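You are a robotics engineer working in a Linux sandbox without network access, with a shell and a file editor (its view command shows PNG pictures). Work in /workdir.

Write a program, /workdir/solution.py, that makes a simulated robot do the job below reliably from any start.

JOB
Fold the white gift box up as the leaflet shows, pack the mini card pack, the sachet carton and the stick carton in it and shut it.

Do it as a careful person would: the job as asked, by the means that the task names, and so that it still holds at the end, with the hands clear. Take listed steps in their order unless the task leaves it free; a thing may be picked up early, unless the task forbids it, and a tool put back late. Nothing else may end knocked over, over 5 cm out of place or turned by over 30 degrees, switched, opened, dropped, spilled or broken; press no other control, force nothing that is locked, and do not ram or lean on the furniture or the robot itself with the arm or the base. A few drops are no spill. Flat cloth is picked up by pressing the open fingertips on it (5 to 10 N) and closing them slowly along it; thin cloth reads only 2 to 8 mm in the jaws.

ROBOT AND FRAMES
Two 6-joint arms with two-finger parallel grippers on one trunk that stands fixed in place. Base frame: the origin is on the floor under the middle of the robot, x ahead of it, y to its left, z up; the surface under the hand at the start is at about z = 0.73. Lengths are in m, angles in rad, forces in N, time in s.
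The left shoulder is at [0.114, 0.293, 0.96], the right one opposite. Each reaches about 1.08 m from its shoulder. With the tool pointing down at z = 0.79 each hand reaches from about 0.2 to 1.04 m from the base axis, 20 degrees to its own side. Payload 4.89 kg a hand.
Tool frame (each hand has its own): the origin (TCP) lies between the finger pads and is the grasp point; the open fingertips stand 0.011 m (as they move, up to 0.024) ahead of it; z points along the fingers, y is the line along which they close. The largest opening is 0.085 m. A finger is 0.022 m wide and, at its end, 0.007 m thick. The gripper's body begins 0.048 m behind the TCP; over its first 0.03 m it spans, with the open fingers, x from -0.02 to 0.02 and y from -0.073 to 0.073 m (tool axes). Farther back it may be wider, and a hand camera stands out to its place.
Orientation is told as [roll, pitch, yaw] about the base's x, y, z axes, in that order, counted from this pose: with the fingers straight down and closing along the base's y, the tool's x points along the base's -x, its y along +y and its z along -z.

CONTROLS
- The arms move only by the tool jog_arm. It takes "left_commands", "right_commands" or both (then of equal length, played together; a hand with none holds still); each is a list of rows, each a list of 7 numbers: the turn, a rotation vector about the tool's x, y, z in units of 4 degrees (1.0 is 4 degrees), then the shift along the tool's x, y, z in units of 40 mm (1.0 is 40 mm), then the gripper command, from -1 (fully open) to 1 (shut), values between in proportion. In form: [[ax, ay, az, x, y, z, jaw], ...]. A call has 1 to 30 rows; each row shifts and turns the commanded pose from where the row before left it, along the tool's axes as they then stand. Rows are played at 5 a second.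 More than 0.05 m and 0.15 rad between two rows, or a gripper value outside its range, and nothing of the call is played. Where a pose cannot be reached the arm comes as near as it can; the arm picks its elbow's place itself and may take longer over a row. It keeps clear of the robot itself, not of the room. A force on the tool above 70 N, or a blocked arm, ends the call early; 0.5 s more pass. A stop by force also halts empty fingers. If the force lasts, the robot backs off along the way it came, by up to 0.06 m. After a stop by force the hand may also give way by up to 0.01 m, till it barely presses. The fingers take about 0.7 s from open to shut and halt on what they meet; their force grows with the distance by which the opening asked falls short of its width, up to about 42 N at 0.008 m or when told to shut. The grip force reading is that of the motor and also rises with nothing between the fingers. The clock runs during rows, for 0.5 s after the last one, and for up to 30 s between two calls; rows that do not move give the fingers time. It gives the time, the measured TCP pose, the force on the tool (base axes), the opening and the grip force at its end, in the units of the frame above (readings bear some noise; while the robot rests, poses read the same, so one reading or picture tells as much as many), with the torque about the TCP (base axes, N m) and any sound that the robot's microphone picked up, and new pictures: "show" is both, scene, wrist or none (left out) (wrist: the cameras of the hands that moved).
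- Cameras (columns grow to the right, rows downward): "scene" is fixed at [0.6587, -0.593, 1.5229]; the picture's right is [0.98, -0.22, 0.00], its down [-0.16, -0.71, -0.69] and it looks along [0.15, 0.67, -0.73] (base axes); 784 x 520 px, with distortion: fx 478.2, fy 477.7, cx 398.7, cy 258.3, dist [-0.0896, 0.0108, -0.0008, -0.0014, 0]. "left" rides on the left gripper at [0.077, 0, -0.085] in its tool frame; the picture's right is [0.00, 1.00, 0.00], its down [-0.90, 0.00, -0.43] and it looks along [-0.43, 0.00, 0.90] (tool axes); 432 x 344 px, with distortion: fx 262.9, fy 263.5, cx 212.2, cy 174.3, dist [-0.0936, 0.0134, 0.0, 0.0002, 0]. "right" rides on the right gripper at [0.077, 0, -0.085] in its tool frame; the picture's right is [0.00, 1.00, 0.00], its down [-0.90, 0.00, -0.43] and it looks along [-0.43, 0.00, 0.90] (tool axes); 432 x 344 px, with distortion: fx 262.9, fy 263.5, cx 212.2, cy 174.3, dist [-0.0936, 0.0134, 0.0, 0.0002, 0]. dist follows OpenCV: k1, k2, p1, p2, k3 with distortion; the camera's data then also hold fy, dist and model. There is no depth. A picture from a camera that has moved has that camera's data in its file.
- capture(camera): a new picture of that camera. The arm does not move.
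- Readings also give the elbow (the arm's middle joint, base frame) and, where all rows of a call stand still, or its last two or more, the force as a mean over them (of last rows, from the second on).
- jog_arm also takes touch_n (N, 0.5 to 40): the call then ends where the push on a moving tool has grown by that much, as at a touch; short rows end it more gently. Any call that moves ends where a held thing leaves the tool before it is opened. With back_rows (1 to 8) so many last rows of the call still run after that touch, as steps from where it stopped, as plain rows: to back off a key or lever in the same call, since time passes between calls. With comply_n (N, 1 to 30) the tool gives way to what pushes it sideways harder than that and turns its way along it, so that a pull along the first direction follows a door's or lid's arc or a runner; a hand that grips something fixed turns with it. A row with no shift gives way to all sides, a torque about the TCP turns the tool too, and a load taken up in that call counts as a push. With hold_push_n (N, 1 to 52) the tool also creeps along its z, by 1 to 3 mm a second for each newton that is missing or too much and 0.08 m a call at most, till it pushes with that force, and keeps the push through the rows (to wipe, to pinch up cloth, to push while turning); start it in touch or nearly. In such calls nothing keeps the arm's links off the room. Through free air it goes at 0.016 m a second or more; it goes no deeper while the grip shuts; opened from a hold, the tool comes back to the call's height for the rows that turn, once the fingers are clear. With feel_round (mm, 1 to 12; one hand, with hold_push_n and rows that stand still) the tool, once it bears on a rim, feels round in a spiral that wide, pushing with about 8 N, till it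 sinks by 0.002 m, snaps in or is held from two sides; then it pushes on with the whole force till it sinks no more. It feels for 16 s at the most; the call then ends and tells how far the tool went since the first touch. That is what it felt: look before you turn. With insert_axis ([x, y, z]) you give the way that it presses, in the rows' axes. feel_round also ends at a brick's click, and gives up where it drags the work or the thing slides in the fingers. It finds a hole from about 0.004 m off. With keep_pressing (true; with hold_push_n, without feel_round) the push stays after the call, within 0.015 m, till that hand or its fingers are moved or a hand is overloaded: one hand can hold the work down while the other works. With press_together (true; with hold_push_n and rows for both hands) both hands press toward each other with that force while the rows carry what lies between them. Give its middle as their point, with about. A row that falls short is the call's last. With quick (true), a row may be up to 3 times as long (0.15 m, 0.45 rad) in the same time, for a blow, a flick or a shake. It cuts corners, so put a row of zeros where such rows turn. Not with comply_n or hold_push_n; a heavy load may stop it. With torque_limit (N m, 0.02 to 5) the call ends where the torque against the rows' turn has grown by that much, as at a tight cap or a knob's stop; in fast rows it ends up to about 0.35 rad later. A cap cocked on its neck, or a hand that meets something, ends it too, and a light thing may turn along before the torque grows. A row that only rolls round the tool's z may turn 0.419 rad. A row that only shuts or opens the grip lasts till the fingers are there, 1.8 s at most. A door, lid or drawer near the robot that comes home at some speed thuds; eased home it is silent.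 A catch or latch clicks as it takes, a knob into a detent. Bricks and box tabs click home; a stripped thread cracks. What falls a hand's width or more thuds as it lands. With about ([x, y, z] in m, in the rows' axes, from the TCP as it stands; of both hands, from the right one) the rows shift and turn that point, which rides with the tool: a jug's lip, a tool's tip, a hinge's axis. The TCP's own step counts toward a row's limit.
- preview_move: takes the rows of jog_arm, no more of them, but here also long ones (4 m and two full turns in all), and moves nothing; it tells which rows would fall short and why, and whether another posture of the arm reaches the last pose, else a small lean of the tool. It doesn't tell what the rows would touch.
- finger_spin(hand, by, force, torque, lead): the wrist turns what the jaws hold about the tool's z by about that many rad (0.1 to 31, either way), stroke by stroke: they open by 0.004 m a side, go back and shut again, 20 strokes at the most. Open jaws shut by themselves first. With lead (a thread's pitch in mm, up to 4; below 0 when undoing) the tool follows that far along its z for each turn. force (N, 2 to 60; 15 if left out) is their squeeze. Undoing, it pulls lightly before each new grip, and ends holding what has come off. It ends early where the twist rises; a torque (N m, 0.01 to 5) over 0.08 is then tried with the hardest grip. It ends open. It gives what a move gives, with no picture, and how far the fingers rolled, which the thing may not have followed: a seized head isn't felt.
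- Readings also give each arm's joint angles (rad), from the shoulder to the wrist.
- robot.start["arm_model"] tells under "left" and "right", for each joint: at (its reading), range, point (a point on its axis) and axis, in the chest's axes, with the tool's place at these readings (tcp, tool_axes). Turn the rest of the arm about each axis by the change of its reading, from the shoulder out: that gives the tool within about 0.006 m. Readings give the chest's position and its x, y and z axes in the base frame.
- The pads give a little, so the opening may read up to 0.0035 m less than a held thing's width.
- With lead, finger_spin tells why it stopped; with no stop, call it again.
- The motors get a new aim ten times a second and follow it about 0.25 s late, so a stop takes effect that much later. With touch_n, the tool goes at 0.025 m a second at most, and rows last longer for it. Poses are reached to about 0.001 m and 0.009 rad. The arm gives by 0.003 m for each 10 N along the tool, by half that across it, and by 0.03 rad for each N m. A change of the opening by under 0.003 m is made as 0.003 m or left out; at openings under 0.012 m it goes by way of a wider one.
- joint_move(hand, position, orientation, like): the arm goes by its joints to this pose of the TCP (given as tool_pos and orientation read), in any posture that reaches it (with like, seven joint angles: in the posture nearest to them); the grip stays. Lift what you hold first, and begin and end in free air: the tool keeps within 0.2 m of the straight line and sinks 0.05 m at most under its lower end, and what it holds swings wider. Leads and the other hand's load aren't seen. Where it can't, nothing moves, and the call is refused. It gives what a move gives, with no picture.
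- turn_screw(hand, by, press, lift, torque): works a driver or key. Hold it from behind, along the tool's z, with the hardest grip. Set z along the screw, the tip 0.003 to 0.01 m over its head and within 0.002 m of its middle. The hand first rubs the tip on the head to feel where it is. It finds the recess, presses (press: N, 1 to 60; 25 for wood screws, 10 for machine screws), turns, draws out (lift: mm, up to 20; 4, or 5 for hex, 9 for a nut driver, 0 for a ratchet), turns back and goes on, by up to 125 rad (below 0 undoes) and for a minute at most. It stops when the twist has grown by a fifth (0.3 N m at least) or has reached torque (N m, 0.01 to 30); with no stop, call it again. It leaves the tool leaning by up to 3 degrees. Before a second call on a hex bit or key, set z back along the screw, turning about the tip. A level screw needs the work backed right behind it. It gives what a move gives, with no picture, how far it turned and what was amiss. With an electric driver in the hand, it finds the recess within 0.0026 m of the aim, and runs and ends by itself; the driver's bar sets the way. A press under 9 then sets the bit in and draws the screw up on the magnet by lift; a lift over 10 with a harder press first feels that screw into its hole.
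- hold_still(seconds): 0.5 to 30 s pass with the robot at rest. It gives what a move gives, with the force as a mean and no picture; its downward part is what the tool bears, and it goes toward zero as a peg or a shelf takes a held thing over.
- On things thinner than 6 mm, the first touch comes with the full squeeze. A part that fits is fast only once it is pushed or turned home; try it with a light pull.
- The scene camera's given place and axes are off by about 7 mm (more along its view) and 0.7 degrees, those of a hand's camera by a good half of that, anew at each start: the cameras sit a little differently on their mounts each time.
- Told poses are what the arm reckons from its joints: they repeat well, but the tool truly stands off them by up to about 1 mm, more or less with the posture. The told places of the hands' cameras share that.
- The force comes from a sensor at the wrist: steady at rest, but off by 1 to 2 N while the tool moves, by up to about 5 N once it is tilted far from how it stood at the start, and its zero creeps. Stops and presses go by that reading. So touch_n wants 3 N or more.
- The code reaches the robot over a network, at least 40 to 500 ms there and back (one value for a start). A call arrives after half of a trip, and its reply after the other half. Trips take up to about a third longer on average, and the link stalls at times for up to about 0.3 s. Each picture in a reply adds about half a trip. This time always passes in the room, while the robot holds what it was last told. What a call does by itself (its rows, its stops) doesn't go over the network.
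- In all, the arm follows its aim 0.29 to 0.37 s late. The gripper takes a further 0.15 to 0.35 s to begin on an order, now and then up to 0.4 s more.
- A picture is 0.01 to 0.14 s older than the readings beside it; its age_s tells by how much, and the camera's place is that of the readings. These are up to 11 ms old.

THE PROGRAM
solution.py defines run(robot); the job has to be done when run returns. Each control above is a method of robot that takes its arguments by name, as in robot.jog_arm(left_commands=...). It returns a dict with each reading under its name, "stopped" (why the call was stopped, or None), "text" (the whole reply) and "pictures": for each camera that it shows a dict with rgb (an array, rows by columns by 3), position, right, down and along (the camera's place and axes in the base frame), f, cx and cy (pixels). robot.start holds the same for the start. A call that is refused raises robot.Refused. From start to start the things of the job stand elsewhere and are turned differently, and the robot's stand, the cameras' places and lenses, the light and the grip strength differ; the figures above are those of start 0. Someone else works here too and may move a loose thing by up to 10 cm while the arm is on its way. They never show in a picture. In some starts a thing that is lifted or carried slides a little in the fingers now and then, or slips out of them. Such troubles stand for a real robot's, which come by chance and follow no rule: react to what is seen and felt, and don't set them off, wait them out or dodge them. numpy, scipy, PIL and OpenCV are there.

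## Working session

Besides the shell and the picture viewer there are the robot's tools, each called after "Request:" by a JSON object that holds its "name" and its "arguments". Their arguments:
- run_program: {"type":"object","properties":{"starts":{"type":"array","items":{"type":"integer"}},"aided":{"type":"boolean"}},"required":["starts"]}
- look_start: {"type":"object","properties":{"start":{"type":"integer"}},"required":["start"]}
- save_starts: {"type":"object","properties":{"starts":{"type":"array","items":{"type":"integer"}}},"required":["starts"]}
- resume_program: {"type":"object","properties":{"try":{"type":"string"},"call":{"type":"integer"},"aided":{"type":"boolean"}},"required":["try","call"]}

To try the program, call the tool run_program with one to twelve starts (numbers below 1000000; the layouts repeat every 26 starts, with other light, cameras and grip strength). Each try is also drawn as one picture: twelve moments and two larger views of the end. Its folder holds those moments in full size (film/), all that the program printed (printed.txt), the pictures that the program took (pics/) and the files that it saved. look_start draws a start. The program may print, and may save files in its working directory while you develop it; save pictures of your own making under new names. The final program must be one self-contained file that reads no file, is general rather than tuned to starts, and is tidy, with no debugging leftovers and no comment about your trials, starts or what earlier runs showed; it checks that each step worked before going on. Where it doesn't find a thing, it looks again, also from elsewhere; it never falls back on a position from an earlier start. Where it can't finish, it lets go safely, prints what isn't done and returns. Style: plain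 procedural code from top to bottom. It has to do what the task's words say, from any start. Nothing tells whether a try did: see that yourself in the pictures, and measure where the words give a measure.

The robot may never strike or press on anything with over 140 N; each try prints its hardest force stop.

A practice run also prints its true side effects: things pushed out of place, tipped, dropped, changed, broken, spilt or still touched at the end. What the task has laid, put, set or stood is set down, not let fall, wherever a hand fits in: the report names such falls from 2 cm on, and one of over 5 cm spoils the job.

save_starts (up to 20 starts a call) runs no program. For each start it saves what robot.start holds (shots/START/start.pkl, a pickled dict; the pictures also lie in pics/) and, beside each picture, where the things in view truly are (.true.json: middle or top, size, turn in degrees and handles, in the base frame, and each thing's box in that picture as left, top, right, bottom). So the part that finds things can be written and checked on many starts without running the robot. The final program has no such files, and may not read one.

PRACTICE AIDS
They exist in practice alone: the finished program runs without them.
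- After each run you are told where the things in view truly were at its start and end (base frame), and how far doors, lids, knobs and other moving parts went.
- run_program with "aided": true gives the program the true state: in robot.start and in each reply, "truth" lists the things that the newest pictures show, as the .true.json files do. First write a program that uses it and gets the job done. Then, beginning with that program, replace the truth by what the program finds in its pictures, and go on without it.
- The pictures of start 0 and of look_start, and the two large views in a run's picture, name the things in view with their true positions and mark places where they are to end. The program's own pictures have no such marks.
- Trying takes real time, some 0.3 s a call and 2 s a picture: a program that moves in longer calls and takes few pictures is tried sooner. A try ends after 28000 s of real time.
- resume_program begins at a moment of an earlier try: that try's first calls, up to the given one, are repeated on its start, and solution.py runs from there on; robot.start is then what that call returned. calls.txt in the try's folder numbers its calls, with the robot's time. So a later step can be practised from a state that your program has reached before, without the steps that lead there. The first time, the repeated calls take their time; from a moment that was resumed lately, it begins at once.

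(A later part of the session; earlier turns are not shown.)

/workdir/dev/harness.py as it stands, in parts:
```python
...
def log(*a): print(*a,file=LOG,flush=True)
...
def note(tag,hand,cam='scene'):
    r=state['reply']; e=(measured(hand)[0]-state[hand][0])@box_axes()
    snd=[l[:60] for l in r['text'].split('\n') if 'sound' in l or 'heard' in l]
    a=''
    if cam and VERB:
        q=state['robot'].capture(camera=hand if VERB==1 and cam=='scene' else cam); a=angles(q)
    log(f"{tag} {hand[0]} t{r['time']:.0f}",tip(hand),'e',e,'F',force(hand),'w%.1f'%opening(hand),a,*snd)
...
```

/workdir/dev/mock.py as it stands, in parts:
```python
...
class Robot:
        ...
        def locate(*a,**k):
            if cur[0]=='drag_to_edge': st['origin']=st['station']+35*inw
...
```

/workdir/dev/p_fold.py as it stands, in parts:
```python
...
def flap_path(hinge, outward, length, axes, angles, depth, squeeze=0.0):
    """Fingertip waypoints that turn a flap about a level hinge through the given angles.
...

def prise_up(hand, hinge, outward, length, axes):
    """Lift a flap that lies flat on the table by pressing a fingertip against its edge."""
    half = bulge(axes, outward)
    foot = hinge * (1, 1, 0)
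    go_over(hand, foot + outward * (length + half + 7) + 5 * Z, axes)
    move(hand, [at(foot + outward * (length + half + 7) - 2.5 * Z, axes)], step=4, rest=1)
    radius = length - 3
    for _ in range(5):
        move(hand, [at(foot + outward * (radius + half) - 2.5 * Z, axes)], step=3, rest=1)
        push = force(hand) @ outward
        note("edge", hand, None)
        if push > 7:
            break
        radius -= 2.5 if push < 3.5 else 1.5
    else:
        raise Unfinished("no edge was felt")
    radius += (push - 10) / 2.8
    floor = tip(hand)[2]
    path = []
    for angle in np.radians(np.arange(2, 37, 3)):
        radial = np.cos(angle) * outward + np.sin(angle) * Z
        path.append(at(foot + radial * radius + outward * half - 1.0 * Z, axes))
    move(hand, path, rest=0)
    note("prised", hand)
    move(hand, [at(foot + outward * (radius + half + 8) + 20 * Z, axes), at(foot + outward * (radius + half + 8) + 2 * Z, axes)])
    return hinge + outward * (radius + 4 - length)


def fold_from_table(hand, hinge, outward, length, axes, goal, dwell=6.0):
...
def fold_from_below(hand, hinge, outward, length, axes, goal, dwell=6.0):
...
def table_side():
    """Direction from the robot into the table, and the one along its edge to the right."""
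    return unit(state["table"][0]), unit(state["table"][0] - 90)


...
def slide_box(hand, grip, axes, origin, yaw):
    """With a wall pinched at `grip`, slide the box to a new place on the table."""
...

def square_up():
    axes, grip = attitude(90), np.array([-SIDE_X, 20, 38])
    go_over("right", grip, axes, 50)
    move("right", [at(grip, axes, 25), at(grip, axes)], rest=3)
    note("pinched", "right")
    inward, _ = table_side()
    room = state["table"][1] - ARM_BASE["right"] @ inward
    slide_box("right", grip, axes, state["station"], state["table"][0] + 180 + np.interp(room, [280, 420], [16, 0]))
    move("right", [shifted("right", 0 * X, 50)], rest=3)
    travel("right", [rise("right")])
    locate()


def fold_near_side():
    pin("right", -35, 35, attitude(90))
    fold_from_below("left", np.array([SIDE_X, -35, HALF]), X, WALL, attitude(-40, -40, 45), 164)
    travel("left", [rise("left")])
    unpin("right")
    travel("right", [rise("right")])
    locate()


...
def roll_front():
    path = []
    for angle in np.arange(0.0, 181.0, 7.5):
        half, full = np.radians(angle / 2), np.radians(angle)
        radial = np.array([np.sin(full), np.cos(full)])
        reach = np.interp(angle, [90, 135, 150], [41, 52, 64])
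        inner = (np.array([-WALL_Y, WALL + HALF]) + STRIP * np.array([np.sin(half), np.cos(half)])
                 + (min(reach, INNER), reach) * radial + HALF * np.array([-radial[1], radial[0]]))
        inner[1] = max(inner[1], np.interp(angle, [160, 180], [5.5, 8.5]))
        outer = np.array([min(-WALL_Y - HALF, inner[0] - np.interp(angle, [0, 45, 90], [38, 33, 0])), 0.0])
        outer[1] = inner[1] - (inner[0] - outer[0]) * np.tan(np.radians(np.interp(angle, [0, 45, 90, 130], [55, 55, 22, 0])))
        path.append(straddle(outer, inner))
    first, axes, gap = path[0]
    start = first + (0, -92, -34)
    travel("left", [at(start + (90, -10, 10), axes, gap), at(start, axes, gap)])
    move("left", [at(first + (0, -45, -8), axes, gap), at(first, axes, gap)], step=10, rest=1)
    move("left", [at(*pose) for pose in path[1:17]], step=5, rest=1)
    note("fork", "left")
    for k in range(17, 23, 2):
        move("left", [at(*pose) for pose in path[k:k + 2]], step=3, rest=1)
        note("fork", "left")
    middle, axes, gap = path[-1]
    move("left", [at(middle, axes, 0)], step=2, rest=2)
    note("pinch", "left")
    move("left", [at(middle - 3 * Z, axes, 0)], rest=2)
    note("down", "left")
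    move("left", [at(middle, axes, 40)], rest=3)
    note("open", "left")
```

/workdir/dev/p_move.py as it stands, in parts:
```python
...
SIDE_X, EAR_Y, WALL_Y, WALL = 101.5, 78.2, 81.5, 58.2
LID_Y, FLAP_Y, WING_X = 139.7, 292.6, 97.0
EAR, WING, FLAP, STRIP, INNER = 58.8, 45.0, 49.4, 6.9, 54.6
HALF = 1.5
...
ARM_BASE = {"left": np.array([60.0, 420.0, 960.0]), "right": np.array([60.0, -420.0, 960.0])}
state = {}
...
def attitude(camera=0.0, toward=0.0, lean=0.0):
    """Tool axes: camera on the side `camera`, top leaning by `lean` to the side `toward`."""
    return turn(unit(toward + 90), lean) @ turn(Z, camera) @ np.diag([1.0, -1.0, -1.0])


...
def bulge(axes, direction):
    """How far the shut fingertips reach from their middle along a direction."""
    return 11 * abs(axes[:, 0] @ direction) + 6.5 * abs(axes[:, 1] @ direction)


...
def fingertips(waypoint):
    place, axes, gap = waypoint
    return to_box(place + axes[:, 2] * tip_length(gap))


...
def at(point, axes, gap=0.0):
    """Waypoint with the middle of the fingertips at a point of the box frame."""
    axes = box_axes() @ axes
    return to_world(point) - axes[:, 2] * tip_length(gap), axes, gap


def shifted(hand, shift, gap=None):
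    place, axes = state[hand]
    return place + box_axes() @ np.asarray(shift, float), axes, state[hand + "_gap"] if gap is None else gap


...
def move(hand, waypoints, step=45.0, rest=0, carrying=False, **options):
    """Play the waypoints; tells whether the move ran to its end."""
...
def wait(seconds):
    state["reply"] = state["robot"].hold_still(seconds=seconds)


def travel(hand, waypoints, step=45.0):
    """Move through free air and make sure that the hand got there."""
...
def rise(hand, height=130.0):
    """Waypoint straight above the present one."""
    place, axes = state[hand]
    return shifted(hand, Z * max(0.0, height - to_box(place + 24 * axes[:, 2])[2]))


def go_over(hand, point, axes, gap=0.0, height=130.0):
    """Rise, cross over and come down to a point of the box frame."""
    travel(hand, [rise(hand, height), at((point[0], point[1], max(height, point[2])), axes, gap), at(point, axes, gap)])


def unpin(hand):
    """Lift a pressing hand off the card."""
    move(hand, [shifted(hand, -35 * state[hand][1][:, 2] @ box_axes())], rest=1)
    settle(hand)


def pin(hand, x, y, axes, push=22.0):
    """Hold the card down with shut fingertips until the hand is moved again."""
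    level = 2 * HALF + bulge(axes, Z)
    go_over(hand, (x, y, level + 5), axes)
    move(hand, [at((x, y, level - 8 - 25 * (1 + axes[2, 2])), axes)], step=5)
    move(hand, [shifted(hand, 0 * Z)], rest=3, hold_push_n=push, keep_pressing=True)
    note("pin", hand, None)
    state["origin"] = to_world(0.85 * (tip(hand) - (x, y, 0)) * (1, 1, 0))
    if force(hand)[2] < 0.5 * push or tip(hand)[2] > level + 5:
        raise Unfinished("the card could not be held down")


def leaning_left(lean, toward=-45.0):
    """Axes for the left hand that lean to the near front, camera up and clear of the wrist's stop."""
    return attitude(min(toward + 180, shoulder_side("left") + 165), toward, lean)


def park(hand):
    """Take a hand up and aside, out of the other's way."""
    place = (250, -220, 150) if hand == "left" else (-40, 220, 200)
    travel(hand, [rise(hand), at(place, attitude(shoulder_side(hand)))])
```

Request:
{"name": "resume_program", "arguments": {"try": "029_start1", "call": 83, "aided": true}}

```text
start 1: the program ran to its end; ended at 259 s after 17 calls; force stops 0; side effects: gift box is still touched; picture: runs/030_start1/film.png
truly, at the start (base frame, m): white gift box middle [0.554, -0.578, 0.731], turned 133.0 degrees; mini card pack middle [0.801, -0.339, 0.742], turned 2.0 degrees; white gift box inside top [0.553, -0.579, 0.733], turned 133.0 degrees; sachet carton middle [0.798, -0.259, 0.742], turned 1.0 degrees; stick carton middle [0.803, -0.406, 0.742], turned 3.0 degrees; white gift box back wall middle [0.473, -0.654, 0.731], turned to -0.0 degrees (shut 90.0, open 0.0); white gift box right back ear middle [0.386, -0.556, 0.731], turned to 0.0 degrees (shut 90.0, open 0.0); white gift box right side middle [0.464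, -0.483, 0.731], turned to 0.0 degrees (shut 90.0, open 0.0); white gift box lid middle [0.397, -0.726, 0.731], turned to 0.0 degrees (shut 90.0, open 0.0); white gift box left back ear middle [0.565, -0.746, 0.731], turned to 0.0 degrees (shut 90.0, open 0.0); white gift box right lid wing middle [0.312, -0.641, 0.731], turned to 0.0 degrees (shut 90.0, open 0.0); white gift box left side middle [0.644, -0.673, 0.731], turned to 0.0 degrees (shut 90.0, open 0.0); white gift box front wall middle [0.635, -0.502, 0.731], turned to -0.0 degrees (shut 90.0, open 0.0); white gift box left lid wing middle [0.476, -0.815, 0.731], turned to 0.0 degrees (shut 90.0, open 0.0); white gift box right front ear middle [0.543, -0.409, 0.731], turned to -0.0 degrees (shut 90.0, open 0.0); white gift box wall top middle [0.658, -0.479, 0.731], turned to -0.0 degrees (shut 90.0, open 0.0)
truly, at the end (base frame, m): white gift box middle [0.5, -0.481, 0.731], turned 149.0 degrees; mini card pack middle [0.801, -0.339, 0.742], turned 2.0 degrees; white gift box inside top [0.499, -0.482, 0.733], turned 149.0 degrees; sachet carton middle [0.798, -0.259, 0.742], turned 1.0 degrees; stick carton middle [0.803, -0.406, 0.742], turned 3.0 degrees; white gift box right front ear middle [0.478, -0.376, 0.761], turned to 89.6 degrees (shut 90.0, open 0.0); white gift box front wall middle [0.542, -0.41, 0.761], turned to 89.7 degrees (shut 90.0, open 0.0); white gift box inner wall middle [0.538, -0.417, 0.762], turned to 101.5 degrees (shut 90.0, open 0.0); white gift box wall top middle [0.54, -0.413, 0.79], turned to 77.6 degrees (shut 90.0, open 0.0); white gift box left back ear middle [0.52, -0.589, 0.76], turned to 79.8 degrees (shut 90.0, open 0.0); white gift box left side middle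 [0.587, -0.533, 0.761], turned to 90.2 degrees (shut 90.0, open 0.0); white gift box back wall middle [0.443, -0.576, 0.732], turned to 0.4 degrees (shut 90.0, open 0.0); white gift box right side middle [0.412, -0.429, 0.761], turned to 89.6 degrees (shut 90.0, open 0.0); white gift box right back ear middle [0.396, -0.514, 0.761], turned to 82.9 degrees (shut 90.0, open 0.0); white gift box lid middle [0.389, -0.667, 0.732], turned to -0.4 degrees (shut 90.0, open 0.0); white gift box left lid wing middle [0.49, -0.731, 0.732], turned to 0.0 degrees (shut 90.0, open 0.0)
truly, parts that move: white gift box back wall turns from 90 (shut) to 0 (open) degrees: -0 at the start, -0.2 to 0.4 on the way, 0.4 at the end; white gift box right back ear turns from 90 (shut) to 0 (open) degrees: 0 at the start, -12.8 to 148.1 on the way, 82.9 at the end; white gift box right side turns from 90 (shut) to 0 (open) degrees: 0 at the start, 0 to 92 on the way, 89.6 at the end; white gift box lid turns from 90 (shut) to 0 (open) degrees: 0 at the start, -0.4 to 0 on the way, -0.4 at the end; white gift box left back ear turns from 90 (shut) to 0 (open) degrees: 0 at the start, -20 to 143.4 on the way, 79.8 at the end; white gift box right lid wing turns from 90 (shut) to 0 (open) degrees: 0 at the start, 0 to 0.5 on the way, 0.5 at the end; white gift box left side turns from 90 (shut) to 0 (open) degrees: 0 at the start, 0 to 92.1 on the way, 90.2 at the end; white gift box front wall turns from 90 (shut) to 0 (open) degrees: -0 at the start, -0 to 90.4 on the way, 89.7 at the end
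```

```bash
cd /workdir; dev/last 200
```

```text
== roll_front t229
fork l t242 [29.7 -58. 44.5] e [-0.1 0.3 2.8] F [-1.6 2.5 6.4] w49.7 wt:97 iw:13 rfe:90 fw:90 lbe:80 ls:90 rs:90 rbe:83 lfe:93
fork l t244 [29.6 -59.3 33.] e [-0.4 0.7 2.4] F [-2. 3.2 8.1] w45.9 iw:29 wt:98 rfe:90 fw:90 lbe:80 ls:90 rs:90 rbe:83 lfe:91
fork l t249 [29.6 -63.9 12.2] e [-0.4 0.6 1.4] F [-0.4 4.6 5.9] w37.3 rfe:90 iw:52 fw:90 wt:98 lbe:80 ls:90 rs:90 lfe:90 rbe:83
fork l t252 [29.2 -69.6 10.8] e [-0.9 1.2 0.5] F [-3.9 7.7 4.6] w26.7 rfe:90 iw:66 fw:89 wt:95 lbe:80 ls:90 rs:90 lfe:90 rbe:83
pinch l t254 [29. -78. 12.] e [-0.8 -0. -0.3] F [-3.2 5.6 4.5] w9.2 rfe:90 iw:110 fw:90 wt:71 lbe:80 ls:90 rs:90 lfe:90 rbe:83
down l t256 [29.1 -78. 12.] e [-0.8 0. 2.7] F [-2.8 4.5 9.2] w9.2 rfe:90 iw:109 fw:90 wt:71 lbe:80 ls:90 rs:90 lfe:90 rbe:83
open l t258 [29.7 -79.1 12.] e [-0.3 -1. -0.5] F [-1.6 3. 3.1] w40.5 rfe:90 fw:90 iw:102 wt:77 lbe:80 ls:90 rs:90 lfe:90 rbe:83
```

```bash
cd /workdir
python - <<'E'
s=open('dev/p_fold.py').read()
s=s.replace('''    move("left", [at(middle - 3 * Z, axes, 0)], rest=2)
    note("down", "left")
''','')
s+='''

def seat_tabs():
    """Press the wall's top down so that the tabs go right into their slots."""
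    axes = attitude(0, 0, 15)
    top = np.array([25, -WALL_Y + 5, WALL + 2 * HALF + bulge(axes, Z)])
    travel("left", [rise("left", 85), at(top + 15 * Z, axes)])
    for d in (4, 8, 12, 16):
        move("left", [at(top - d * Z, axes)], step=4, rest=2)
        note("seat", "left")
    log(state["reply"]["text"][:1500])
    wait(5)
    note("seat", "left")
    travel("left", [at(top + 25 * Z, axes)])
    note("seat", "left")
'''
open('dev/p_fold.py','w').write(s)
E
dev/mk seat_tabs 30 roll_front
```

```text
resume 030_start1 ['99', '258.5', 's', 'jog_arm']
```

Request:
{"name": "resume_program", "arguments": {"try": "030_start1", "call": 99, "aided": true}}

```text
start 1: the program ran to its end; ended at 277 s after 13 calls; force stops 0; side effects: gift box is still touched; picture: runs/031_start1/film.png
truly, at the start (base frame, m): white gift box middle [0.554, -0.578, 0.731], turned 133.0 degrees; mini card pack middle [0.801, -0.339, 0.742], turned 2.0 degrees; white gift box inside top [0.553, -0.579, 0.733], turned 133.0 degrees; sachet carton middle [0.798, -0.259, 0.742], turned 1.0 degrees; stick carton middle [0.803, -0.406, 0.742], turned 3.0 degrees; white gift box back wall middle [0.473, -0.654, 0.731], turned to -0.0 degrees (shut 90.0, open 0.0); white gift box right back ear middle [0.386, -0.556, 0.731], turned to 0.0 degrees (shut 90.0, open 0.0); white gift box right side middle [0.464, -0.483, 0.731], turned to 0.0 degrees (shut 90.0, open 0.0); white gift box lid middle [0.397, -0.726, 0.731], turned to 0.0 degrees (shut 90.0, open 0.0); white gift box left back ear middle [0.565, -0.746, 0.731], turned to 0.0 degrees (shut 90.0, open 0.0); white gift box right lid wing middle [0.312, -0.641, 0.731], turned to 0.0 degrees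 (shut 90.0, open 0.0); white gift box left side middle [0.644, -0.673, 0.731], turned to 0.0 degrees (shut 90.0, open 0.0); white gift box front wall middle [0.635, -0.502, 0.731], turned to -0.0 degrees (shut 90.0, open 0.0); white gift box left lid wing middle [0.476, -0.815, 0.731], turned to 0.0 degrees (shut 90.0, open 0.0); white gift box right front ear middle [0.543, -0.409, 0.731], turned to -0.0 degrees (shut 90.0, open 0.0); white gift box wall top middle [0.658, -0.479, 0.731], turned to -0.0 degrees (shut 90.0, open 0.0)
truly, at the end (base frame, m): white gift box middle [0.5, -0.481, 0.731], turned 149.0 degrees; mini card pack middle [0.801, -0.339, 0.742], turned 2.0 degrees; white gift box inside top [0.499, -0.482, 0.733], turned 149.0 degrees; sachet carton middle [0.798, -0.259, 0.742], turned 1.0 degrees; stick carton middle [0.803, -0.406, 0.742], turned 3.0 degrees; white gift box left back ear middle [0.52, -0.59, 0.76], turned to 79.8 degrees (shut 90.0, open 0.0); white gift box wall top middle [0.54, -0.413, 0.79], turned to 88.9 degrees (shut 90.0, open 0.0); white gift box left side middle [0.587, -0.533, 0.761], turned to 90.1 degrees (shut 90.0, open 0.0); white gift box back wall middle [0.443, -0.576, 0.732], turned to 0.4 degrees (shut 90.0, open 0.0); white gift box inner wall middle [0.538, -0.417, 0.761], turned to 90.4 degrees (shut 90.0, open 0.0); white gift box front wall middle [0.542, -0.411, 0.761], turned to 89.5 degrees (shut 90.0, open 0.0); white gift box right front ear middle [0.478, -0.377, 0.761], turned to 89.6 degrees (shut 90.0, open 0.0); white gift box right back ear middle [0.396, -0.514, 0.761], turned to 82.8 degrees (shut 90.0, open 0.0); white gift box right side middle [0.413, -0.429, 0.761], turned to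 89.5 degrees (shut 90.0, open 0.0); white gift box lid middle [0.389, -0.667, 0.732], turned to -0.4 degrees (shut 90.0, open 0.0); white gift box left lid wing middle [0.49, -0.731, 0.732], turned to 0.0 degrees (shut 90.0, open 0.0)
truly, parts that move: white gift box back wall turns from 90 (shut) to 0 (open) degrees: -0 at the start, -0 to 0.4 on the way, 0.4 at the end; white gift box right back ear turns from 90 (shut) to 0 (open) degrees: 0 at the start, 0 to 82.9 on the way, 82.8 at the end; white gift box right side turns from 90 (shut) to 0 (open) degrees: 0 at the start, 0 to 90 on the way, 89.5 at the end; white gift box lid turns from 90 (shut) to 0 (open) degrees: 0 at the start, -0.4 to 0 on the way, -0.4 at the end; white gift box left back ear turns from 90 (shut) to 0 (open) degrees: 0 at the start, 0 to 79.8 on the way, 79.8 at the end; white gift box right lid wing turns from 90 (shut) to 0 (open) degrees: 0 at the start, 0 to 0 on the way, 0 at the end; white gift box left side turns from 90 (shut) to 0 (open) degrees: 0 at the start, 0 to 90.3 on the way, 90.1 at the end; white gift box front wall turns from 90 (shut) to 0 (open) degrees: -0 at the start, -0 to 90.4 on the way, 89.5 at the end
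```

```bash
cd /workdir; dev/last 200
```

```text
== seat_tabs t258
 heard: click, click
seat l t263 [24.5 -75.6 63.5] e [-0.4 0.8 3.5] F [-0.6 -0.4 5.5] w0.0 wt:81 lbe:80 iw:99 fw:90 rfe:90 ls:90 rbe:83 lfe:90 rs:90 heard: click, click
seat l t264 [24.5 -75.4 63.3] e [-0.3 1.1 7.3] F [1.3 -1.2 11.8] w0.0 wt:81 lbe:80 iw:98 fw:90 rfe:90 ls:90 rbe:83 lfe:90 rs:90
seat l t266 [24.3 -74.8 63.] e [-0.5 1.6 10.9] F [2. -0.9 18.] w0.0 wt:83 lbe:80 iw:96 fw:90 rfe:90 ls:90 rbe:83 lfe:90 rs:90
seat l t268 [24.4 -74.5 62.3] e [-0.4 1.8 14.2] F [2.6 -0.1 22.6] w0.0 wt:89 lbe:80 iw:91 fw:90 rfe:90 ls:90 rbe:83 lfe:90 rs:90
time: 268.5
left_tool_pos: [0.5113, -0.4003, 0.8156]
left_orientation: [-0.005, -0.27, -0.538]
left_force: [-2.9, 1.0, 23.4]
left_mean force: [-3.41, 1.55, 23.38]
left_torque: [0.14, 0.13, -0.01]
left_grip_width: 0.0
left_grip_force: 25.8
left_joint angles: [0.951, 1.187, 0.0, 0.628, 2.066, 1.674, 0.4]
left_elbow: [0.2828, 0.0949, 1.1189]
right_tool_pos: [0.5069, -0.5329, 0.7571]
right_orientation: [0.117, -0.061, 1.031]
right_force: [-0.3, 1.3, 25.9]
right_mean force: [-0.17, 1.43, 25.92]
right_still pressing with: 26
right_torque: [-0.19, 0.12, -0.03]
right_grip_width: 0.0
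right_grip_force: 24.3
right_joint angles: [-0.574, 0.419, 0.0, 2.204, 2.503, 1.515, -1.613]
right_elbow: [0.2089, -0.508, 1.3481]
left joints allow a turn about the tool's z of: [3.316, -2.618]
chest position: [-0.0007, 0.0006, 0.96]
chest axes: [[1.0, 0.0, 0.0009], [0.0, 1.0, -0.0008], [-0.0009, 0.0008, 1.0]]
seat l t275 [24.2 -74.5 62.3] e [-0.6 1.9 14.2] F [2.3 -0. 22.5] w0.0 wt:89 lbe:80 iw:91 fw:90 rfe:90 ls:90 rbe:83 lfe:90 rs:90
seat l t276 [24.8 -76.4 88.6] e [0. 0. 0.] F [0. 0. 0.] w0.0 lbe:80 wt:89 ls:90 iw:90 fw:90 rfe:90 rbe:83 lfe:90 rs:90
```

```bash
cd /workdir
python - <<'E'
s=open('dev/p_fold.py').read()
a=s.index('def seat_tabs')
s=s[:a]+'''def seat_tabs():
    """Press the wall's top down so that the tabs go right into their slots."""
    axes = attitude(0, 0, 15)
    top = np.array([25, -WALL_Y + 5, WALL + 2 * HALF + bulge(axes, Z)])
    travel("left", [rise("left", 85), at(top + 12 * Z, axes)])
    move("left", [at(top - 7 * Z, axes)], step=4)
    move("left", [shifted("left", 0 * Z)], rest=8, hold_push_n=26)
    note("seat", "left")
    unpin("left")
'''
a=s.index('def square_up');b=s.index('def fold_near_side')
s=s[:a]+'''def place_box(origin, yaw):
    """Pinch the far side and slide the box to a new place."""
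    axes, grip = attitude(90), np.array([-SIDE_X, 20, 38])
    go_over("right", grip, axes, 50)
    move("right", [at(grip, axes, 25), at(grip, axes)], rest=3)
    note("pinched", "right")
    slide_box("right", grip, axes, origin, yaw)
    move("right", [shifted("right", 0 * X, 50)], rest=3)
    travel("right", [rise("right")])
    locate()


def square_up():
    inward, _ = table_side()
    room = state["table"][1] - ARM_BASE["right"] @ inward
    place_box(state["station"], state["table"][0] + 180 + np.interp(room, [280, 420], [16, 0]))


'''+s[b:]
open('dev/p_fold.py','w').write(s)
open('dev/p_lid.py','w').write('''# ---------------------------------------------------------------- the lid

def make_room_for_lid():
    park("left")
    unpin("right")
    _, rightward = table_side()
    place_box(state["station"] - 112 * rightward, state["table"][0] + 180)


def fold_flap():
    travel("right", [rise("right"), at((-15, 350, 130), attitude(0))])
    pin("left", 25, 178, leaning_left(36, -50))
    fold_from_table("right", np.array([-10, FLAP_Y, HALF]), Y, FLAP, attitude(0, -90, 2), 184)


def fold_far_wing():
    fold_from_table("right", np.array([-WING_X, 228, HALF]), -X, WING, attitude(90, 0, 2), 166)
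    travel("right", [rise("right")])
    unpin("left")
    park("left")
    locate()


def fold_near_wing():
    pin("right", -30, 225, attitude(90, 150, 8))
    fold_from_below("left", np.array([WING_X, 215, HALF]), X, WING, attitude(-40, -40, 45), 170)
    travel("left", [rise("left")])
    unpin("right")
    travel("right", [rise("right")])
    locate()
''')
E
python dev/mock.py drag_to_edge,square_up,fold_ears,raise_front,roll_front,seat_tabs,make_room_for_lid,fold_flap,fold_far_wing,fold_near_wing | tail -6
```

```text
seat_tabs S 566/0  | S+ 585/0  | S- 556/0  | T1 771/0  | T20 773/0 45w3-w2 | T- 784/0  | T22 727/0 
make_room_for_lid S 570/695  | S+ 588/716  | S- 560/682  | T1 771/492  | T20 773/464 44w3-w2 | T- 783/516  | T22 727/572 
fold_flap S 575/695 q6=167 27cam-w3 | S+ 592/716 q6=167 27cam-w3 | S- 565/682 q6=167 26cam-w3 | T1 764/492 27cam-w3 | T20 766/464 27cam-w3 | T- 775/516 27cam-w3 | T22 717/572 27cam-w3
fold_far_wing S 552/658 q6=166 46cam-w3 | S+ 569/681 q6=166 45cam-w3 | S- 542/643 46cam-w3 | T1 746/432 45cam-w3 | T20 748/414 45cam-w3 | T- 758/454 45cam-w3 | T22 701/474 45cam-w3
fold_near_wing S 563/631  | S+ 577/655  | S- 554/617  | T1 711/407 32w3-upper | T20 716/389 -6w3-upper -19lw2 | T- 721/429  | T22 654/452 
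time 246 | 246 | 246 | 243 | 242 | 243 | 245
```

```bash
cd /workdir; cp dev/p_lid.py /tmp/pl.py; for v in "attitude(-60, -60, 45)" "attitude(-55, -55, 38)" "attitude(-70, -62, 42)" "attitude(-40, -40, 33)"; do echo "$v"; sed "s/attitude(-40, -40, 45)/$v/; s/WING_X, 215/WING_X, 222/" /tmp/pl.py > dev/p_lid.py; python dev/mock.py drag_to_edge,square_up,make_room_for_lid,fold_near_wing S-,T1,T20,T-| grep near_w; done; cp /tmp/pl.py dev/p_lid.py
```

```text
attitude(-60, -60, 45)
fold_near_wing S- 553/682  | T1 734/492  | T20 738/464 24w3-upper | T- 745/516 
attitude(-55, -55, 38)
fold_near_wing S- 565/682  | T1 739/492 45w3-upper | T20 744/464 8w3-upper | T- 750/516 
attitude(-70, -62, 42)
fold_near_wing S- 558/682  | T1 741/492  | T20 745/464 24w3-upper | T- 753/516 
attitude(-40, -40, 33)
fold_near_wing S- 583/682  | T1 739/492 13w3-upper | T20 745/464 -23w3-upper | T- 749/516 35w3-upper
```

```bash
cd /workdir; sed -i 's/np.array(\[WING_X, 215, HALF\]), X, WING, attitude(-40, -40, 45)/np.array([WING_X, 222, HALF]), X, WING, attitude(-62, -62, 46)/; s/pin("right", -30, 225, attitude(90, 150, 8))/pin("right", -40, 205, attitude(90, 150, 8))/' dev/p_lid.py
python - <<'E'
s=open('dev/p_move.py').read()
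s=s.replace("def pin(hand, x, y, axes, push=22.0):","def pin(hand, x, y, axes, push=22.0, height=2 * HALF):").replace("level = 2 * HALF + bulge(axes, Z)","level = height + bulge(axes, Z)")
open('dev/p_move.py','w').write(s)
E
cat >> dev/p_lid.py <<'E'


def shut_lid():
    axes = attitude(90)
    pin("left", 15, -73, attitude(10, -80, 25), 28, WALL + 2 * HALF)
    length = FLAP_Y + HALF - WALL_Y
    hinge = prise_up("right", np.array([0, WALL_Y, HALF]), Y, length, axes, 26)
    angles = np.arange(10.0, 90.0, 4.0)
    for part in np.array_split(angles, 3):
        move("right", flap_path(hinge, Y, length, axes, part, np.interp(part, [10, 50], [18, 25]), np.interp(part, [30, 55], [2.5, 0.0])), rest=1)
        note("lift", "right")
    hinge, length = np.array([0, WALL_Y, WALL + HALF]), FLAP_Y - LID_Y
    for part in ([90, 95, 100, 105, 110, 115], [120, 125, 130], [135, 140, 145]):
        move("right", flap_path(hinge, Y, length, axes, part, 32.0), touch_n=10, rest=1)
        note("over", "right")
    unpin("left")
    travel("left", [at((15, -170, 110), attitude(10, -80, 25))])
    for part in ([150, 155, 160], [165, 170], [175, 180], [182]):
        move("right", flap_path(hinge, Y, length, axes, part, 32.0), touch_n=10, rest=1)
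        note("down", "right")
    wait(6)
    note("held", "right")
    travel("right", [rise("right", 150)])
    note("free", "right")
    wait(10)
    note("free", "right")
E
sed -i 's/def prise_up(hand, hinge, outward, length, axes):/def prise_up(hand, hinge, outward, length, axes, lift=35.0):/; s/np.radians(np.arange(2, 37, 3))/np.radians(np.linspace(lift \/ 17, lift, 12))/' dev/p_fold.py
python dev/mock.py drag_to_edge,square_up,make_room_for_lid,fold_near_wing,shut_lid | tail -3; dev/mk make_room_for_lid,fold_flap,fold_far_wing,fold_near_wing,shut_lid 31 seat_tabs
```

```text
fold_near_wing S 562/695  | S+ 578/716  | S- 552/682  | T1 736/492  | T20 739/464 32w3-upper | T- 747/516  | T22 685/572 
shut_lid S 518/650 43link-fing | S+ 534/669 43link-fing | S- 509/638 43link-fing | T1 809/470 43link-fing | T20 801/439 43link-fing | T- 829/493 lim-2 43link-fing | T22 819/567 lim-2 43link-fing
time 99 | 99 | 99 | 98 | 97 | 98 | 100
resume 031_start1 ['111', '276.5', 's', 'jog_arm']
```

```bash
cd /workdir; sed -i 's/pin("left", 15, -73, attitude(10, -80, 25)/pin("left", 15, -75, attitude(30, -50, 30)/; s/at((15, -170, 110), attitude(10, -80, 25))/at((70, -160, 110), attitude(30, -50, 30))/' dev/p_lid.py; python dev/mock.py drag_to_edge,square_up,make_room_for_lid,fold_near_wing,shut_lid | grep shut; dev/mk make_room_for_lid,fold_flap,fold_far_wing,fold_near_wing,shut_lid 31 seat_tabs
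```

```text
shut_lid S 518/650 50link-fing | S+ 534/669 50link-fing | S- 509/638 50link-fing | T1 742/470 50link-fing | T20 735/439 50link-fing | T- 760/493 50link-fing | T22 735/567 50link-fing
resume 031_start1 ['111', '276.5', 's', 'jog_arm']
```

Request:
{"name": "resume_program", "arguments": {"try": "031_start1", "call": 111, "aided": true}}

```text
start 1: the program ran to its end; ended at 482 s after 86 calls; force stops 0; side effects: none; picture: runs/032_start1/film.png
truly, at the start (base frame, m): white gift box middle [0.554, -0.578, 0.731], turned 133.0 degrees; mini card pack middle [0.801, -0.339, 0.742], turned 2.0 degrees; white gift box inside top [0.553, -0.579, 0.733], turned 133.0 degrees; sachet carton middle [0.798, -0.259, 0.742], turned 1.0 degrees; stick carton middle [0.803, -0.406, 0.742], turned 3.0 degrees; white gift box back wall middle [0.473, -0.654, 0.731], turned to -0.0 degrees (shut 90.0, open 0.0); white gift box right back ear middle [0.386, -0.556, 0.731], turned to 0.0 degrees (shut 90.0, open 0.0); white gift box right side middle [0.464, -0.483, 0.731], turned to 0.0 degrees (shut 90.0, open 0.0); white gift box lid middle [0.397, -0.726, 0.731], turned to 0.0 degrees (shut 90.0, open 0.0); white gift box left back ear middle [0.565, -0.746, 0.731], turned to 0.0 degrees (shut 90.0, open 0.0); white gift box right lid wing middle [0.312, -0.641, 0.731], turned to 0.0 degrees (shut 90.0, open 0.0); white gift box left side middle [0.644, -0.673, 0.731], turned to 0.0 degrees (shut 90.0, open 0.0); white gift box front wall middle [0.635, -0.502, 0.731], turned to -0.0 degrees (shut 90.0, open 0.0); white gift box left lid wing middle [0.476, -0.815, 0.731], turned to 0.0 degrees (shut 90.0, open 0.0); white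 gift box right front ear middle [0.543, -0.409, 0.731], turned to -0.0 degrees (shut 90.0, open 0.0); white gift box wall top middle [0.658, -0.479, 0.731], turned to -0.0 degrees (shut 90.0, open 0.0)
truly, at the end (base frame, m): white gift box middle [0.581, -0.396, 0.732], turned 135.0 degrees; mini card pack middle [0.801, -0.339, 0.742], turned 2.0 degrees; white gift box inside top [0.58, -0.397, 0.733], turned 135.0 degrees; sachet carton middle [0.798, -0.259, 0.742], turned 1.0 degrees; stick carton middle [0.803, -0.406, 0.742], turned 3.0 degrees; white gift box wall top middle [0.636, -0.34, 0.789], turned to 94.1 degrees (shut 90.0, open 0.0); white gift box inner wall middle [0.634, -0.343, 0.76], turned to 85.2 degrees (shut 90.0, open 0.0); white gift box front wall middle [0.639, -0.337, 0.761], turned to 89.5 degrees (shut 90.0, open 0.0); white gift box left side middle [0.653, -0.467, 0.761], turned to 89.8 degrees (shut 90.0, open 0.0); white gift box right side middle [0.509, -0.324, 0.761], turned to 89.8 degrees (shut 90.0, open 0.0); white gift box right back ear middle [0.472, -0.403, 0.761], turned to 82.6 degrees (shut 90.0, open 0.0); white gift box left back ear middle [0.574, -0.506, 0.761], turned to 79.8 degrees (shut 90.0, open 0.0); white gift box back wall middle [0.503, -0.474, 0.732], turned to -0.2 degrees (shut 90.0, open 0.0); gift tray middle [0.8, -0.327, 0.736], turned 2.0 degrees; white gift box lid middle [0.429, -0.549, 0.732], turned to 0.2 degrees (shut 90.0, open 0.0); white gift box left lid wing middle [0.493, -0.618, 0.754], turned to 97.0 degrees (shut 90.0, open 0.0)
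truly, parts that move: white gift box back wall turns from 90 (shut) to 0 (open) degrees: -0 at the start, -0.3 to 0.4 on the way, -0.2 at the end; white gift box right back ear turns from 90 (shut) to 0 (open) degrees: 0 at the start, 0 to 82.9 on the way, 82.6 at the end; white gift box right side turns from 90 (shut) to 0 (open) degrees: 0 at the start, 0 to 89.8 on the way, 89.8 at the end; white gift box lid turns from 90 (shut) to 0 (open) degrees: 0 at the start, -0.4 to 15.2 on the way, 0.2 at the end; white gift box left back ear turns from 90 (shut) to 0 (open) degrees: 0 at the start, 0 to 79.8 on the way, 79.8 at the end; white gift box right lid wing turns from 90 (shut) to 0 (open) degrees: 0 at the start, 0 to 159.5 on the way, 94.4 at the end; white gift box left side turns from 90 (shut) to 0 (open) degrees: 0 at the start, 0 to 90.2 on the way, 89.8 at the end; white gift box front wall turns from 90 (shut) to 0 (open) degrees: -0 at the start, -0 to 90.5 on the way, 89.5 at the end
```

```bash
cd /workdir; dev/last 200
```

```text
== make_room_for_lid t276
pinched r t286 [-101.5 20. 38.2] e [-0. 0.1 0.3] F [-0.1 -0.1 -0.4] w2.7 ls:90 lbe:80 lfe:90 wt:89 iw:90 fw:90 rbe:83 rfe:90 rs:90
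 loc [0.3 0.7] -0.1 ls:90 lbe:80 lfe:90 wt:89 iw:90 fw:90 rbe:83 rfe:90 rs:90
== fold_flap t293
pin l t308 [23.4 177.7 8.1] e [0. 0. 0.] F [4.6 -4.3 22.3] w0.0 
edge r t314 [-10.7 348.8 0.1] e [-0.6 3. 2.6] F [0.6 10.3 7.2] w0.0 
prised r t317 [-10.9 340.8 26.2] e [-0.8 3.3 0.5] F [-1.9 10. 1.9] w0.0 lf:32 rbe:83 lbe:80 rs:90 ls:90 iw:90 rfe:90
folded r t333 [-10.3 261.5 6.6] e [-0.3 0.3 6.6] F [3.5 4.8 23.1] w0.0 lf:172 rbe:83 lbe:80 rs:90 ls:90 iw:90 rfe:90
== fold_far_wing t336
edge r t344 [-151.7 228.7 0.5] e [-5.7 0.7 3.] F [-14.9 2.2 1.8] w0.0 
prised r t348 [-144.1 228.9 26.3] e [-4.3 0.7 2.2] F [-11.3 3.8 1.8] w0.0 llw:32 rbe:83 lf:103 lbe:80 rs:90 ls:90 iw:90 rfe:90
folded r t363 [-72.4 227.5 11.3] e [-0.8 -0.6 0.4] F [-2.2 0.8 2.7] w0.0 llw:164 lf:103 rbe:83 lbe:80 rs:90 ls:90 iw:90 rfe:90
 loc [1.5 -0.7] -0.2 llw:97 lf:103 lbe:80 ls:90 rfe:90 rbe:83 rs:89
== fold_near_wing t376
pin r t383 [-39.3 204.3 3.1] e [0. 0. 0.] F [6.2 -0.3 20.4] w0.0 
folded l t401 [66.9 221.5 19.1] e [-0.4 -0.6 3.5] F [2.8 0.7 2.9] w0.0 rlw:160 llw:97 lf:103 rbe:83 lbe:80 rs:89 ls:90 iw:90 wt:89
 loc [-2.6 0.7] 0.4 rlw:94 llw:97 lf:103 lbe:80 rbe:83 rs:89 ls:90 wt:89 iw:90
== shut_lid t408
pin l t417 [12.1 -73. 60.7] e [0. 0. 0.] F [7.6 -4. 25.8] w0.0 
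edge r t424 [-0.4 304.6 -0.1] e [-0.4 2.4 2.4] F [1.2 10.5 6.7] w0.0 
prised r t427 [0.3 282. 90.6] e [0.3 1. -0.4] F [0.2 2.8 -1.1] w0.0 lf:103 wt:94 fw:90 iw:85 l:15 rs:90 llw:97 rlw:94 ls:90 rbe:83
lift r t431 [0. 269. 96.9] e [0.1 0.4 -0.1] F [-0.1 0.5 -1.3] w0.0 wt:94 fw:90 iw:85 lf:103 rs:90 rlw:94 llw:97 ls:90 rbe:83
lift r t434 [-0. 195.4 162.8] e [0. 0.7 -0.7] F [0.1 0.3 -0.9] w0.0 wt:94 fw:90 iw:85 rs:90 ls:90 rbe:83 lf:103 rlw:94 llw:97
lift r t437 [-0.4 110.1 188.5] e [-0.3 0.1 0.] F [0. 0.6 -0.9] w0.0 wt:94 fw:90 iw:85 rfe:90 rs:90 ls:90 rbe:83 lbe:80
over r t442 [-0.2 41.3 174.] e [-0.2 0.6 -0.1] F [0. 0.3 -0.8] w0.0 wt:94 fw:90 iw:85 rs:90 ls:90 rbe:83 lbe:80 rlw:94
over r t444 [-0.3 12.2 158.9] e [-0.2 0.9 0.2] F [-0.1 0.3 -0.5] w0.0 wt:94 fw:90 iw:85 rs:90 ls:90 rbe:83 lbe:80 rlw:94
over r t447 [-0.5 -12.7 136.] e [-0.4 0.5 0.5] F [0.1 0.4 -0.2] w0.0 wt:94 fw:90 iw:85 rs:90 ls:90 rbe:83 lbe:80 rlw:94
down r t454 [-0.5 -30.2 105.7] e [-0.4 0.2 -0.3] F [-0.4 0.2 -0.4] w0.0 wt:94 iw:85 fw:90 ls:90 rs:90 rbe:83 lbe:80 llw:97
down r t457 [-0.1 -36.8 84.5] e [-0. 0.3 0.4] F [-0.1 0.1 -0.2] w0.0 wt:94 iw:85 fw:90 ls:90 rs:90 rbe:83 lbe:80 llw:97
down r t459 [-0. -39.2 61.5] e [0. 0.4 0.3] F [-0.1 -0.1 -0.4] w0.0 wt:94 iw:85 fw:90 ls:90 rs:90 rbe:83 lbe:80 llw:97
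down r t461 [-0.1 -38.9 57.8] e [-0.1 0.6 0.4] F [0. 0.3 -0.3] w0.0 wt:94 iw:85 fw:90 ls:90 rs:90 rbe:83 lbe:80 llw:97
held r t468 [-0.1 -38.9 57.7] e [-0.1 0.6 0.3] F [0.1 0.3 -0.4] w0.0 wt:94 iw:85 fw:90 ls:90 rs:90 rbe:83 lbe:80 llw:97
free r t470 [-0.5 -39. 150.2] e [0. 0. 0.] F [0. 0. 0.] w0.0 wt:94 iw:85 fw:90 ls:90 rs:90 rbe:83 lbe:80 llw:97
free r t482 [-0.5 -39. 150.] e [0. 0. -0.2] F [-0.1 0.1 0.2] w0.0 wt:94 iw:85 fw:90 ls:90 rs:90 rbe:83 lbe:80 llw:97
```

```bash
cd /workdir
python - <<'E'
s=open('dev/p_lid.py').read()
a=s.index('def shut_lid')
s=s[:a].replace('''    unpin("right")
    travel("right", [rise("right")])
    locate()
''','''    unpin("right")
''')+'''def raise_lid():
    """Tilt the back wall up from below, so that a finger can later get behind the lid."""
    pin("right", -20, 0, attitude(135, 180, 6), 28)
    axes = attitude(-30, -30, 50)
    hinge = np.array([88, WALL_Y, HALF])
    points = []
    for angle in np.radians(np.arange(0, 81, 8)):
        radial, ahead = np.cos(angle) * Y + np.sin(angle) * Z, np.cos(angle) * Z - np.sin(angle) * Y
        points.append(hinge + 44 * radial - (HALF + 13 * np.cos(angle) + 7 * np.sin(angle) + bulge(axes, ahead)) * ahead)
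    go_over("left", points[0] + (48, 0, -8), axes, height=90)
    move("left", [at(points[0] - 8 * Z, axes)] + [at(point, axes) for point in points])
    wait(3)
    note("lid", "left")
    move("left", [at(point, axes) for point in points[:3:-2]] + [at(points[3] + 50 * X, axes)])
    note("lid", "left")
    travel("left", [rise("left")])
    unpin("right")
    travel("right", [rise("right", 230)])
    locate()


def shut_lid():
    axes = attitude(90, 90, 20)
    hinge, length = np.array([0, WALL_Y, HALF]), FLAP_Y + HALF - WALL_Y
    path = flap_path(hinge, Y, length, axes, np.arange(28.0, 90.0, 4.0), 25.0)
    go_over("right", fingertips(path[0]) + 15 * Y, axes, height=230)
    pin("left", 15, -75, attitude(30, -50, 30), 28, WALL + 2 * HALF)
    for k in range(0, 16, 4):
        move("right", path[k:k + 4], rest=1)
        note("lift", "right")
'''+s[s.index('    hinge, length = np.array([0, WALL_Y, WALL + HALF])'):]
open('dev/p_lid.py','w').write(s)
E
python dev/mock.py drag_to_edge,square_up,make_room_for_lid,fold_near_wing,raise_lid,shut_lid | tail -3; dev/mk raise_lid,shut_lid 32 fold_near_wing
```

```text
raise_lid S 518/699  | S+ 534/718  | S- 509/687  | T1 680/517  | T20 684/490  | T- 691/538  | T22 628/597 
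shut_lid S 446/699  | S+ 465/718  | S- 438/687  | T1 742/517  | T20 735/490  | T- 760/538  | T22 735/597 
time 111 | 110 | 110 | 109 | 109 | 109 | 111
resume 032_start1 ['159', '408.3', 's', 'jog_arm']
```

Request:
{"name": "resume_program", "arguments": {"try": "032_start1", "call": 159, "aided": true}}

```text
start 1: the program ran to its end; ended at 471 s after 35 calls; force stops 0; side effects: gift box lid is still touched; picture: runs/033_start1/film.png
truly, at the start (base frame, m): white gift box middle [0.554, -0.578, 0.731], turned 133.0 degrees; mini card pack middle [0.801, -0.339, 0.742], turned 2.0 degrees; white gift box inside top [0.553, -0.579, 0.733], turned 133.0 degrees; sachet carton middle [0.798, -0.259, 0.742], turned 1.0 degrees; stick carton middle [0.803, -0.406, 0.742], turned 3.0 degrees; white gift box back wall middle [0.473, -0.654, 0.731], turned to -0.0 degrees (shut 90.0, open 0.0); white gift box right back ear middle [0.386, -0.556, 0.731], turned to 0.0 degrees (shut 90.0, open 0.0); white gift box right side middle [0.464, -0.483, 0.731], turned to 0.0 degrees (shut 90.0, open 0.0); white gift box lid middle [0.397, -0.726, 0.731], turned to 0.0 degrees (shut 90.0, open 0.0); white gift box left back ear middle [0.565, -0.746, 0.731], turned to 0.0 degrees (shut 90.0, open 0.0); white gift box right lid wing middle [0.312, -0.641, 0.731], turned to 0.0 degrees (shut 90.0, open 0.0); white gift box left side middle [0.644, -0.673, 0.731], turned to 0.0 degrees (shut 90.0, open 0.0); white gift box front wall middle [0.635, -0.502, 0.731], turned to -0.0 degrees (shut 90.0, open 0.0); white gift box left lid wing middle [0.476, -0.815, 0.731], turned to 0.0 degrees (shut 90.0, open 0.0); white gift box right front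 ear middle [0.543, -0.409, 0.731], turned to -0.0 degrees (shut 90.0, open 0.0); white gift box wall top middle [0.658, -0.479, 0.731], turned to -0.0 degrees (shut 90.0, open 0.0)
truly, at the end (base frame, m): white gift box middle [0.597, -0.379, 0.731], turned 133.0 degrees; mini card pack middle [0.801, -0.339, 0.742], turned 2.0 degrees; white gift box inside top [0.596, -0.38, 0.733], turned 133.0 degrees; sachet carton middle [0.798, -0.259, 0.742], turned 1.0 degrees; stick carton middle [0.803, -0.406, 0.742], turned 3.0 degrees; white gift box lid middle [0.567, -0.406, 0.855], turned to 31.6 degrees (shut 90.0, open 0.0); white gift box lid flap middle [0.61, -0.367, 0.902], turned to 102.5 degrees (shut 90.0, open 0.0); white gift box left lid wing middle [0.651, -0.467, 0.846], turned to 78.7 degrees (shut 90.0, open 0.0); white gift box right front ear middle [0.605, -0.272, 0.761], turned to 89.6 degrees (shut 90.0, open 0.0); white gift box wall top middle [0.655, -0.325, 0.789], turned to 92.3 degrees (shut 90.0, open 0.0); white gift box right lid wing middle [0.518, -0.322, 0.846], turned to 94.3 degrees (shut 90.0, open 0.0); white gift box front wall middle [0.657, -0.323, 0.761], turned to 89.5 degrees (shut 90.0, open 0.0); white gift box inner wall middle [0.652, -0.328, 0.761], turned to 86.9 degrees (shut 90.0, open 0.0); white gift box back wall middle [0.537, -0.434, 0.761], turned to 90.4 degrees (shut 90.0, open 0.0); white gift box left back ear middle [0.589, -0.485, 0.761], turned to 90.0 degrees (shut 90.0, open 0.0); white gift box right side middle [0.528, -0.304, 0.761], turned to 89.6 degrees (shut 90.0, open 0.0)
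truly, parts that move: white gift box back wall turns from 90 (shut) to 0 (open) degrees: -0 at the start, -0.3 to 90.4 on the way, 90.4 at the end; white gift box right back ear turns from 90 (shut) to 0 (open) degrees: 0 at the start, 0 to 90 on the way, 90 at the end; white gift box right side turns from 90 (shut) to 0 (open) degrees: 0 at the start, 0 to 89.6 on the way, 89.6 at the end; white gift box lid turns from 90 (shut) to 0 (open) degrees: 0 at the start, -2 to 38.4 on the way, 31.6 at the end; white gift box left back ear turns from 90 (shut) to 0 (open) degrees: 0 at the start, 0 to 90.1 on the way, 90 at the end; white gift box right lid wing turns from 90 (shut) to 0 (open) degrees: 0 at the start, 0 to 159.5 on the way, 94.3 at the end; white gift box left side turns from 90 (shut) to 0 (open) degrees: 0 at the start, 0 to 90.1 on the way, 89.5 at the end; white gift box front wall turns from 90 (shut) to 0 (open) degrees: -0 at the start, -0 to 90.5 on the way, 89.5 at the end
```

```bash
cd /workdir; dev/last 200
```

```text
== raise_lid t408
pin r t415 [-21. -0.3 3.3] e [0. 0. 0.] F [2.4 2. 27.] w0.0 
lid l t425 [88.3 108. 40.] e [0.3 1. -1.6] F [2.9 2.7 -1.8] w0.0 rbe:89 iw:98 ls:89 fw:90 bw:82 rlw:94 wt:82 lbe:89 rs:89 l:-1 llw:76
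lid l t428 [137. 131.4 -3.6] e [-0.9 -0.3 -0.4] F [-0.1 0. 0.1] w0.0 iw:98 ls:89 fw:90 wt:82 lbe:83 rbe:83 bw:31 rlw:94 rs:89 l:-2 llw:78
 loc [-4.3 -2.9] -0.2 rlw:94 rbe:83 rs:89 l:-2 lf:102 bw:31 wt:82 iw:98 ls:89 fw:90 lbe:83
== shut_lid t434
pin l t444 [12.7 -73.2 60.8] e [0. 0. 0.] F [8.1 -3.7 23.4] w0.0 
lift r t447 [1.6 245.8 109.2] e [-0.3 0.2 -0.5] F [0.4 0.5 -0.2] w0.0 wt:90 lf:102 fw:90 iw:89 l:2 rlw:94 rs:89 llw:78 ls:89 rbe:85 bw:38
lift r t450 [1.2 202.1 149.1] e [-0.7 0.2 -0.5] F [-0.3 -0.3 -0.4] w0.0 wt:91 lf:102 fw:90 iw:88 l:2 rlw:94 rs:89 llw:78 ls:89 rbe:87 bw:54
lift r t452 [2. 150.1 175.4] e [0.1 0.2 -0.6] F [-0.1 0.2 -0.6] w0.0 wt:92 lf:102 fw:90 iw:88 l:4 rlw:94 rs:90 llw:78 ls:90 rbe:88 bw:69
lift r t454 [1.4 98.1 187.9] e [-0.5 -0.5 -0.6] F [-0.1 0.6 -0.7] w0.0 wt:92 lf:102 fw:90 iw:87 l:7 rlw:94 rs:90 llw:78 ls:90 bw:84 rbe:89
over r t459 [-0.3 39. 172.4] e [-0.3 0.1 -0.8] F [-0.6 1.1 -0.1] w0.0 wt:92 lf:102 fw:90 iw:87 l:24 rlw:94 llw:78 rs:90 ls:90 bw:90 rbe:90
over r t462 [-0.5 9.9 157.] e [-0.5 0.7 0.2] F [-0.8 3.7 2.9] w0.0 wt:92 lf:102 fw:90 iw:87 l:38 rlw:94 llw:78 rs:90 ls:90 bw:90 lbe:90
 stop r [-0.9 8.4 157.9] F [0.4 3.2 1.6] stopped in row 2 (right hand): the force on the tool changed by as much as was asked; the commanded pose now l
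over r t463 [-0.9 8.4 157.9] e [0. 0. 0.] F [0.4 3.2 1.6] w0.0 wt:92 lf:102 fw:90 iw:87 l:38 rlw:94 llw:79 rs:90 ls:90 bw:90 lbe:90
FAIL Unfinished('the left hand did not reach its place') ['shut_lid:542', 'travel:185']
left [71.1 -154.4 107.5] e [0. 0. 0.] F [0. 0. 0.] q [32. 52. 0. 64. 131. 63. 20.]
right [-1.8 10.2 156.] e [-1. 1.8 -1.9] F [0.6 -0.2 0.1] q [-23. 6. 0. 125. 139. 72. -67.]
time: 468.1
l:32 lf:102 llw:79 rfe:90 wt:92 rlw:94 fw:90 iw:87 bw:90 lbe:90 rs:90
```

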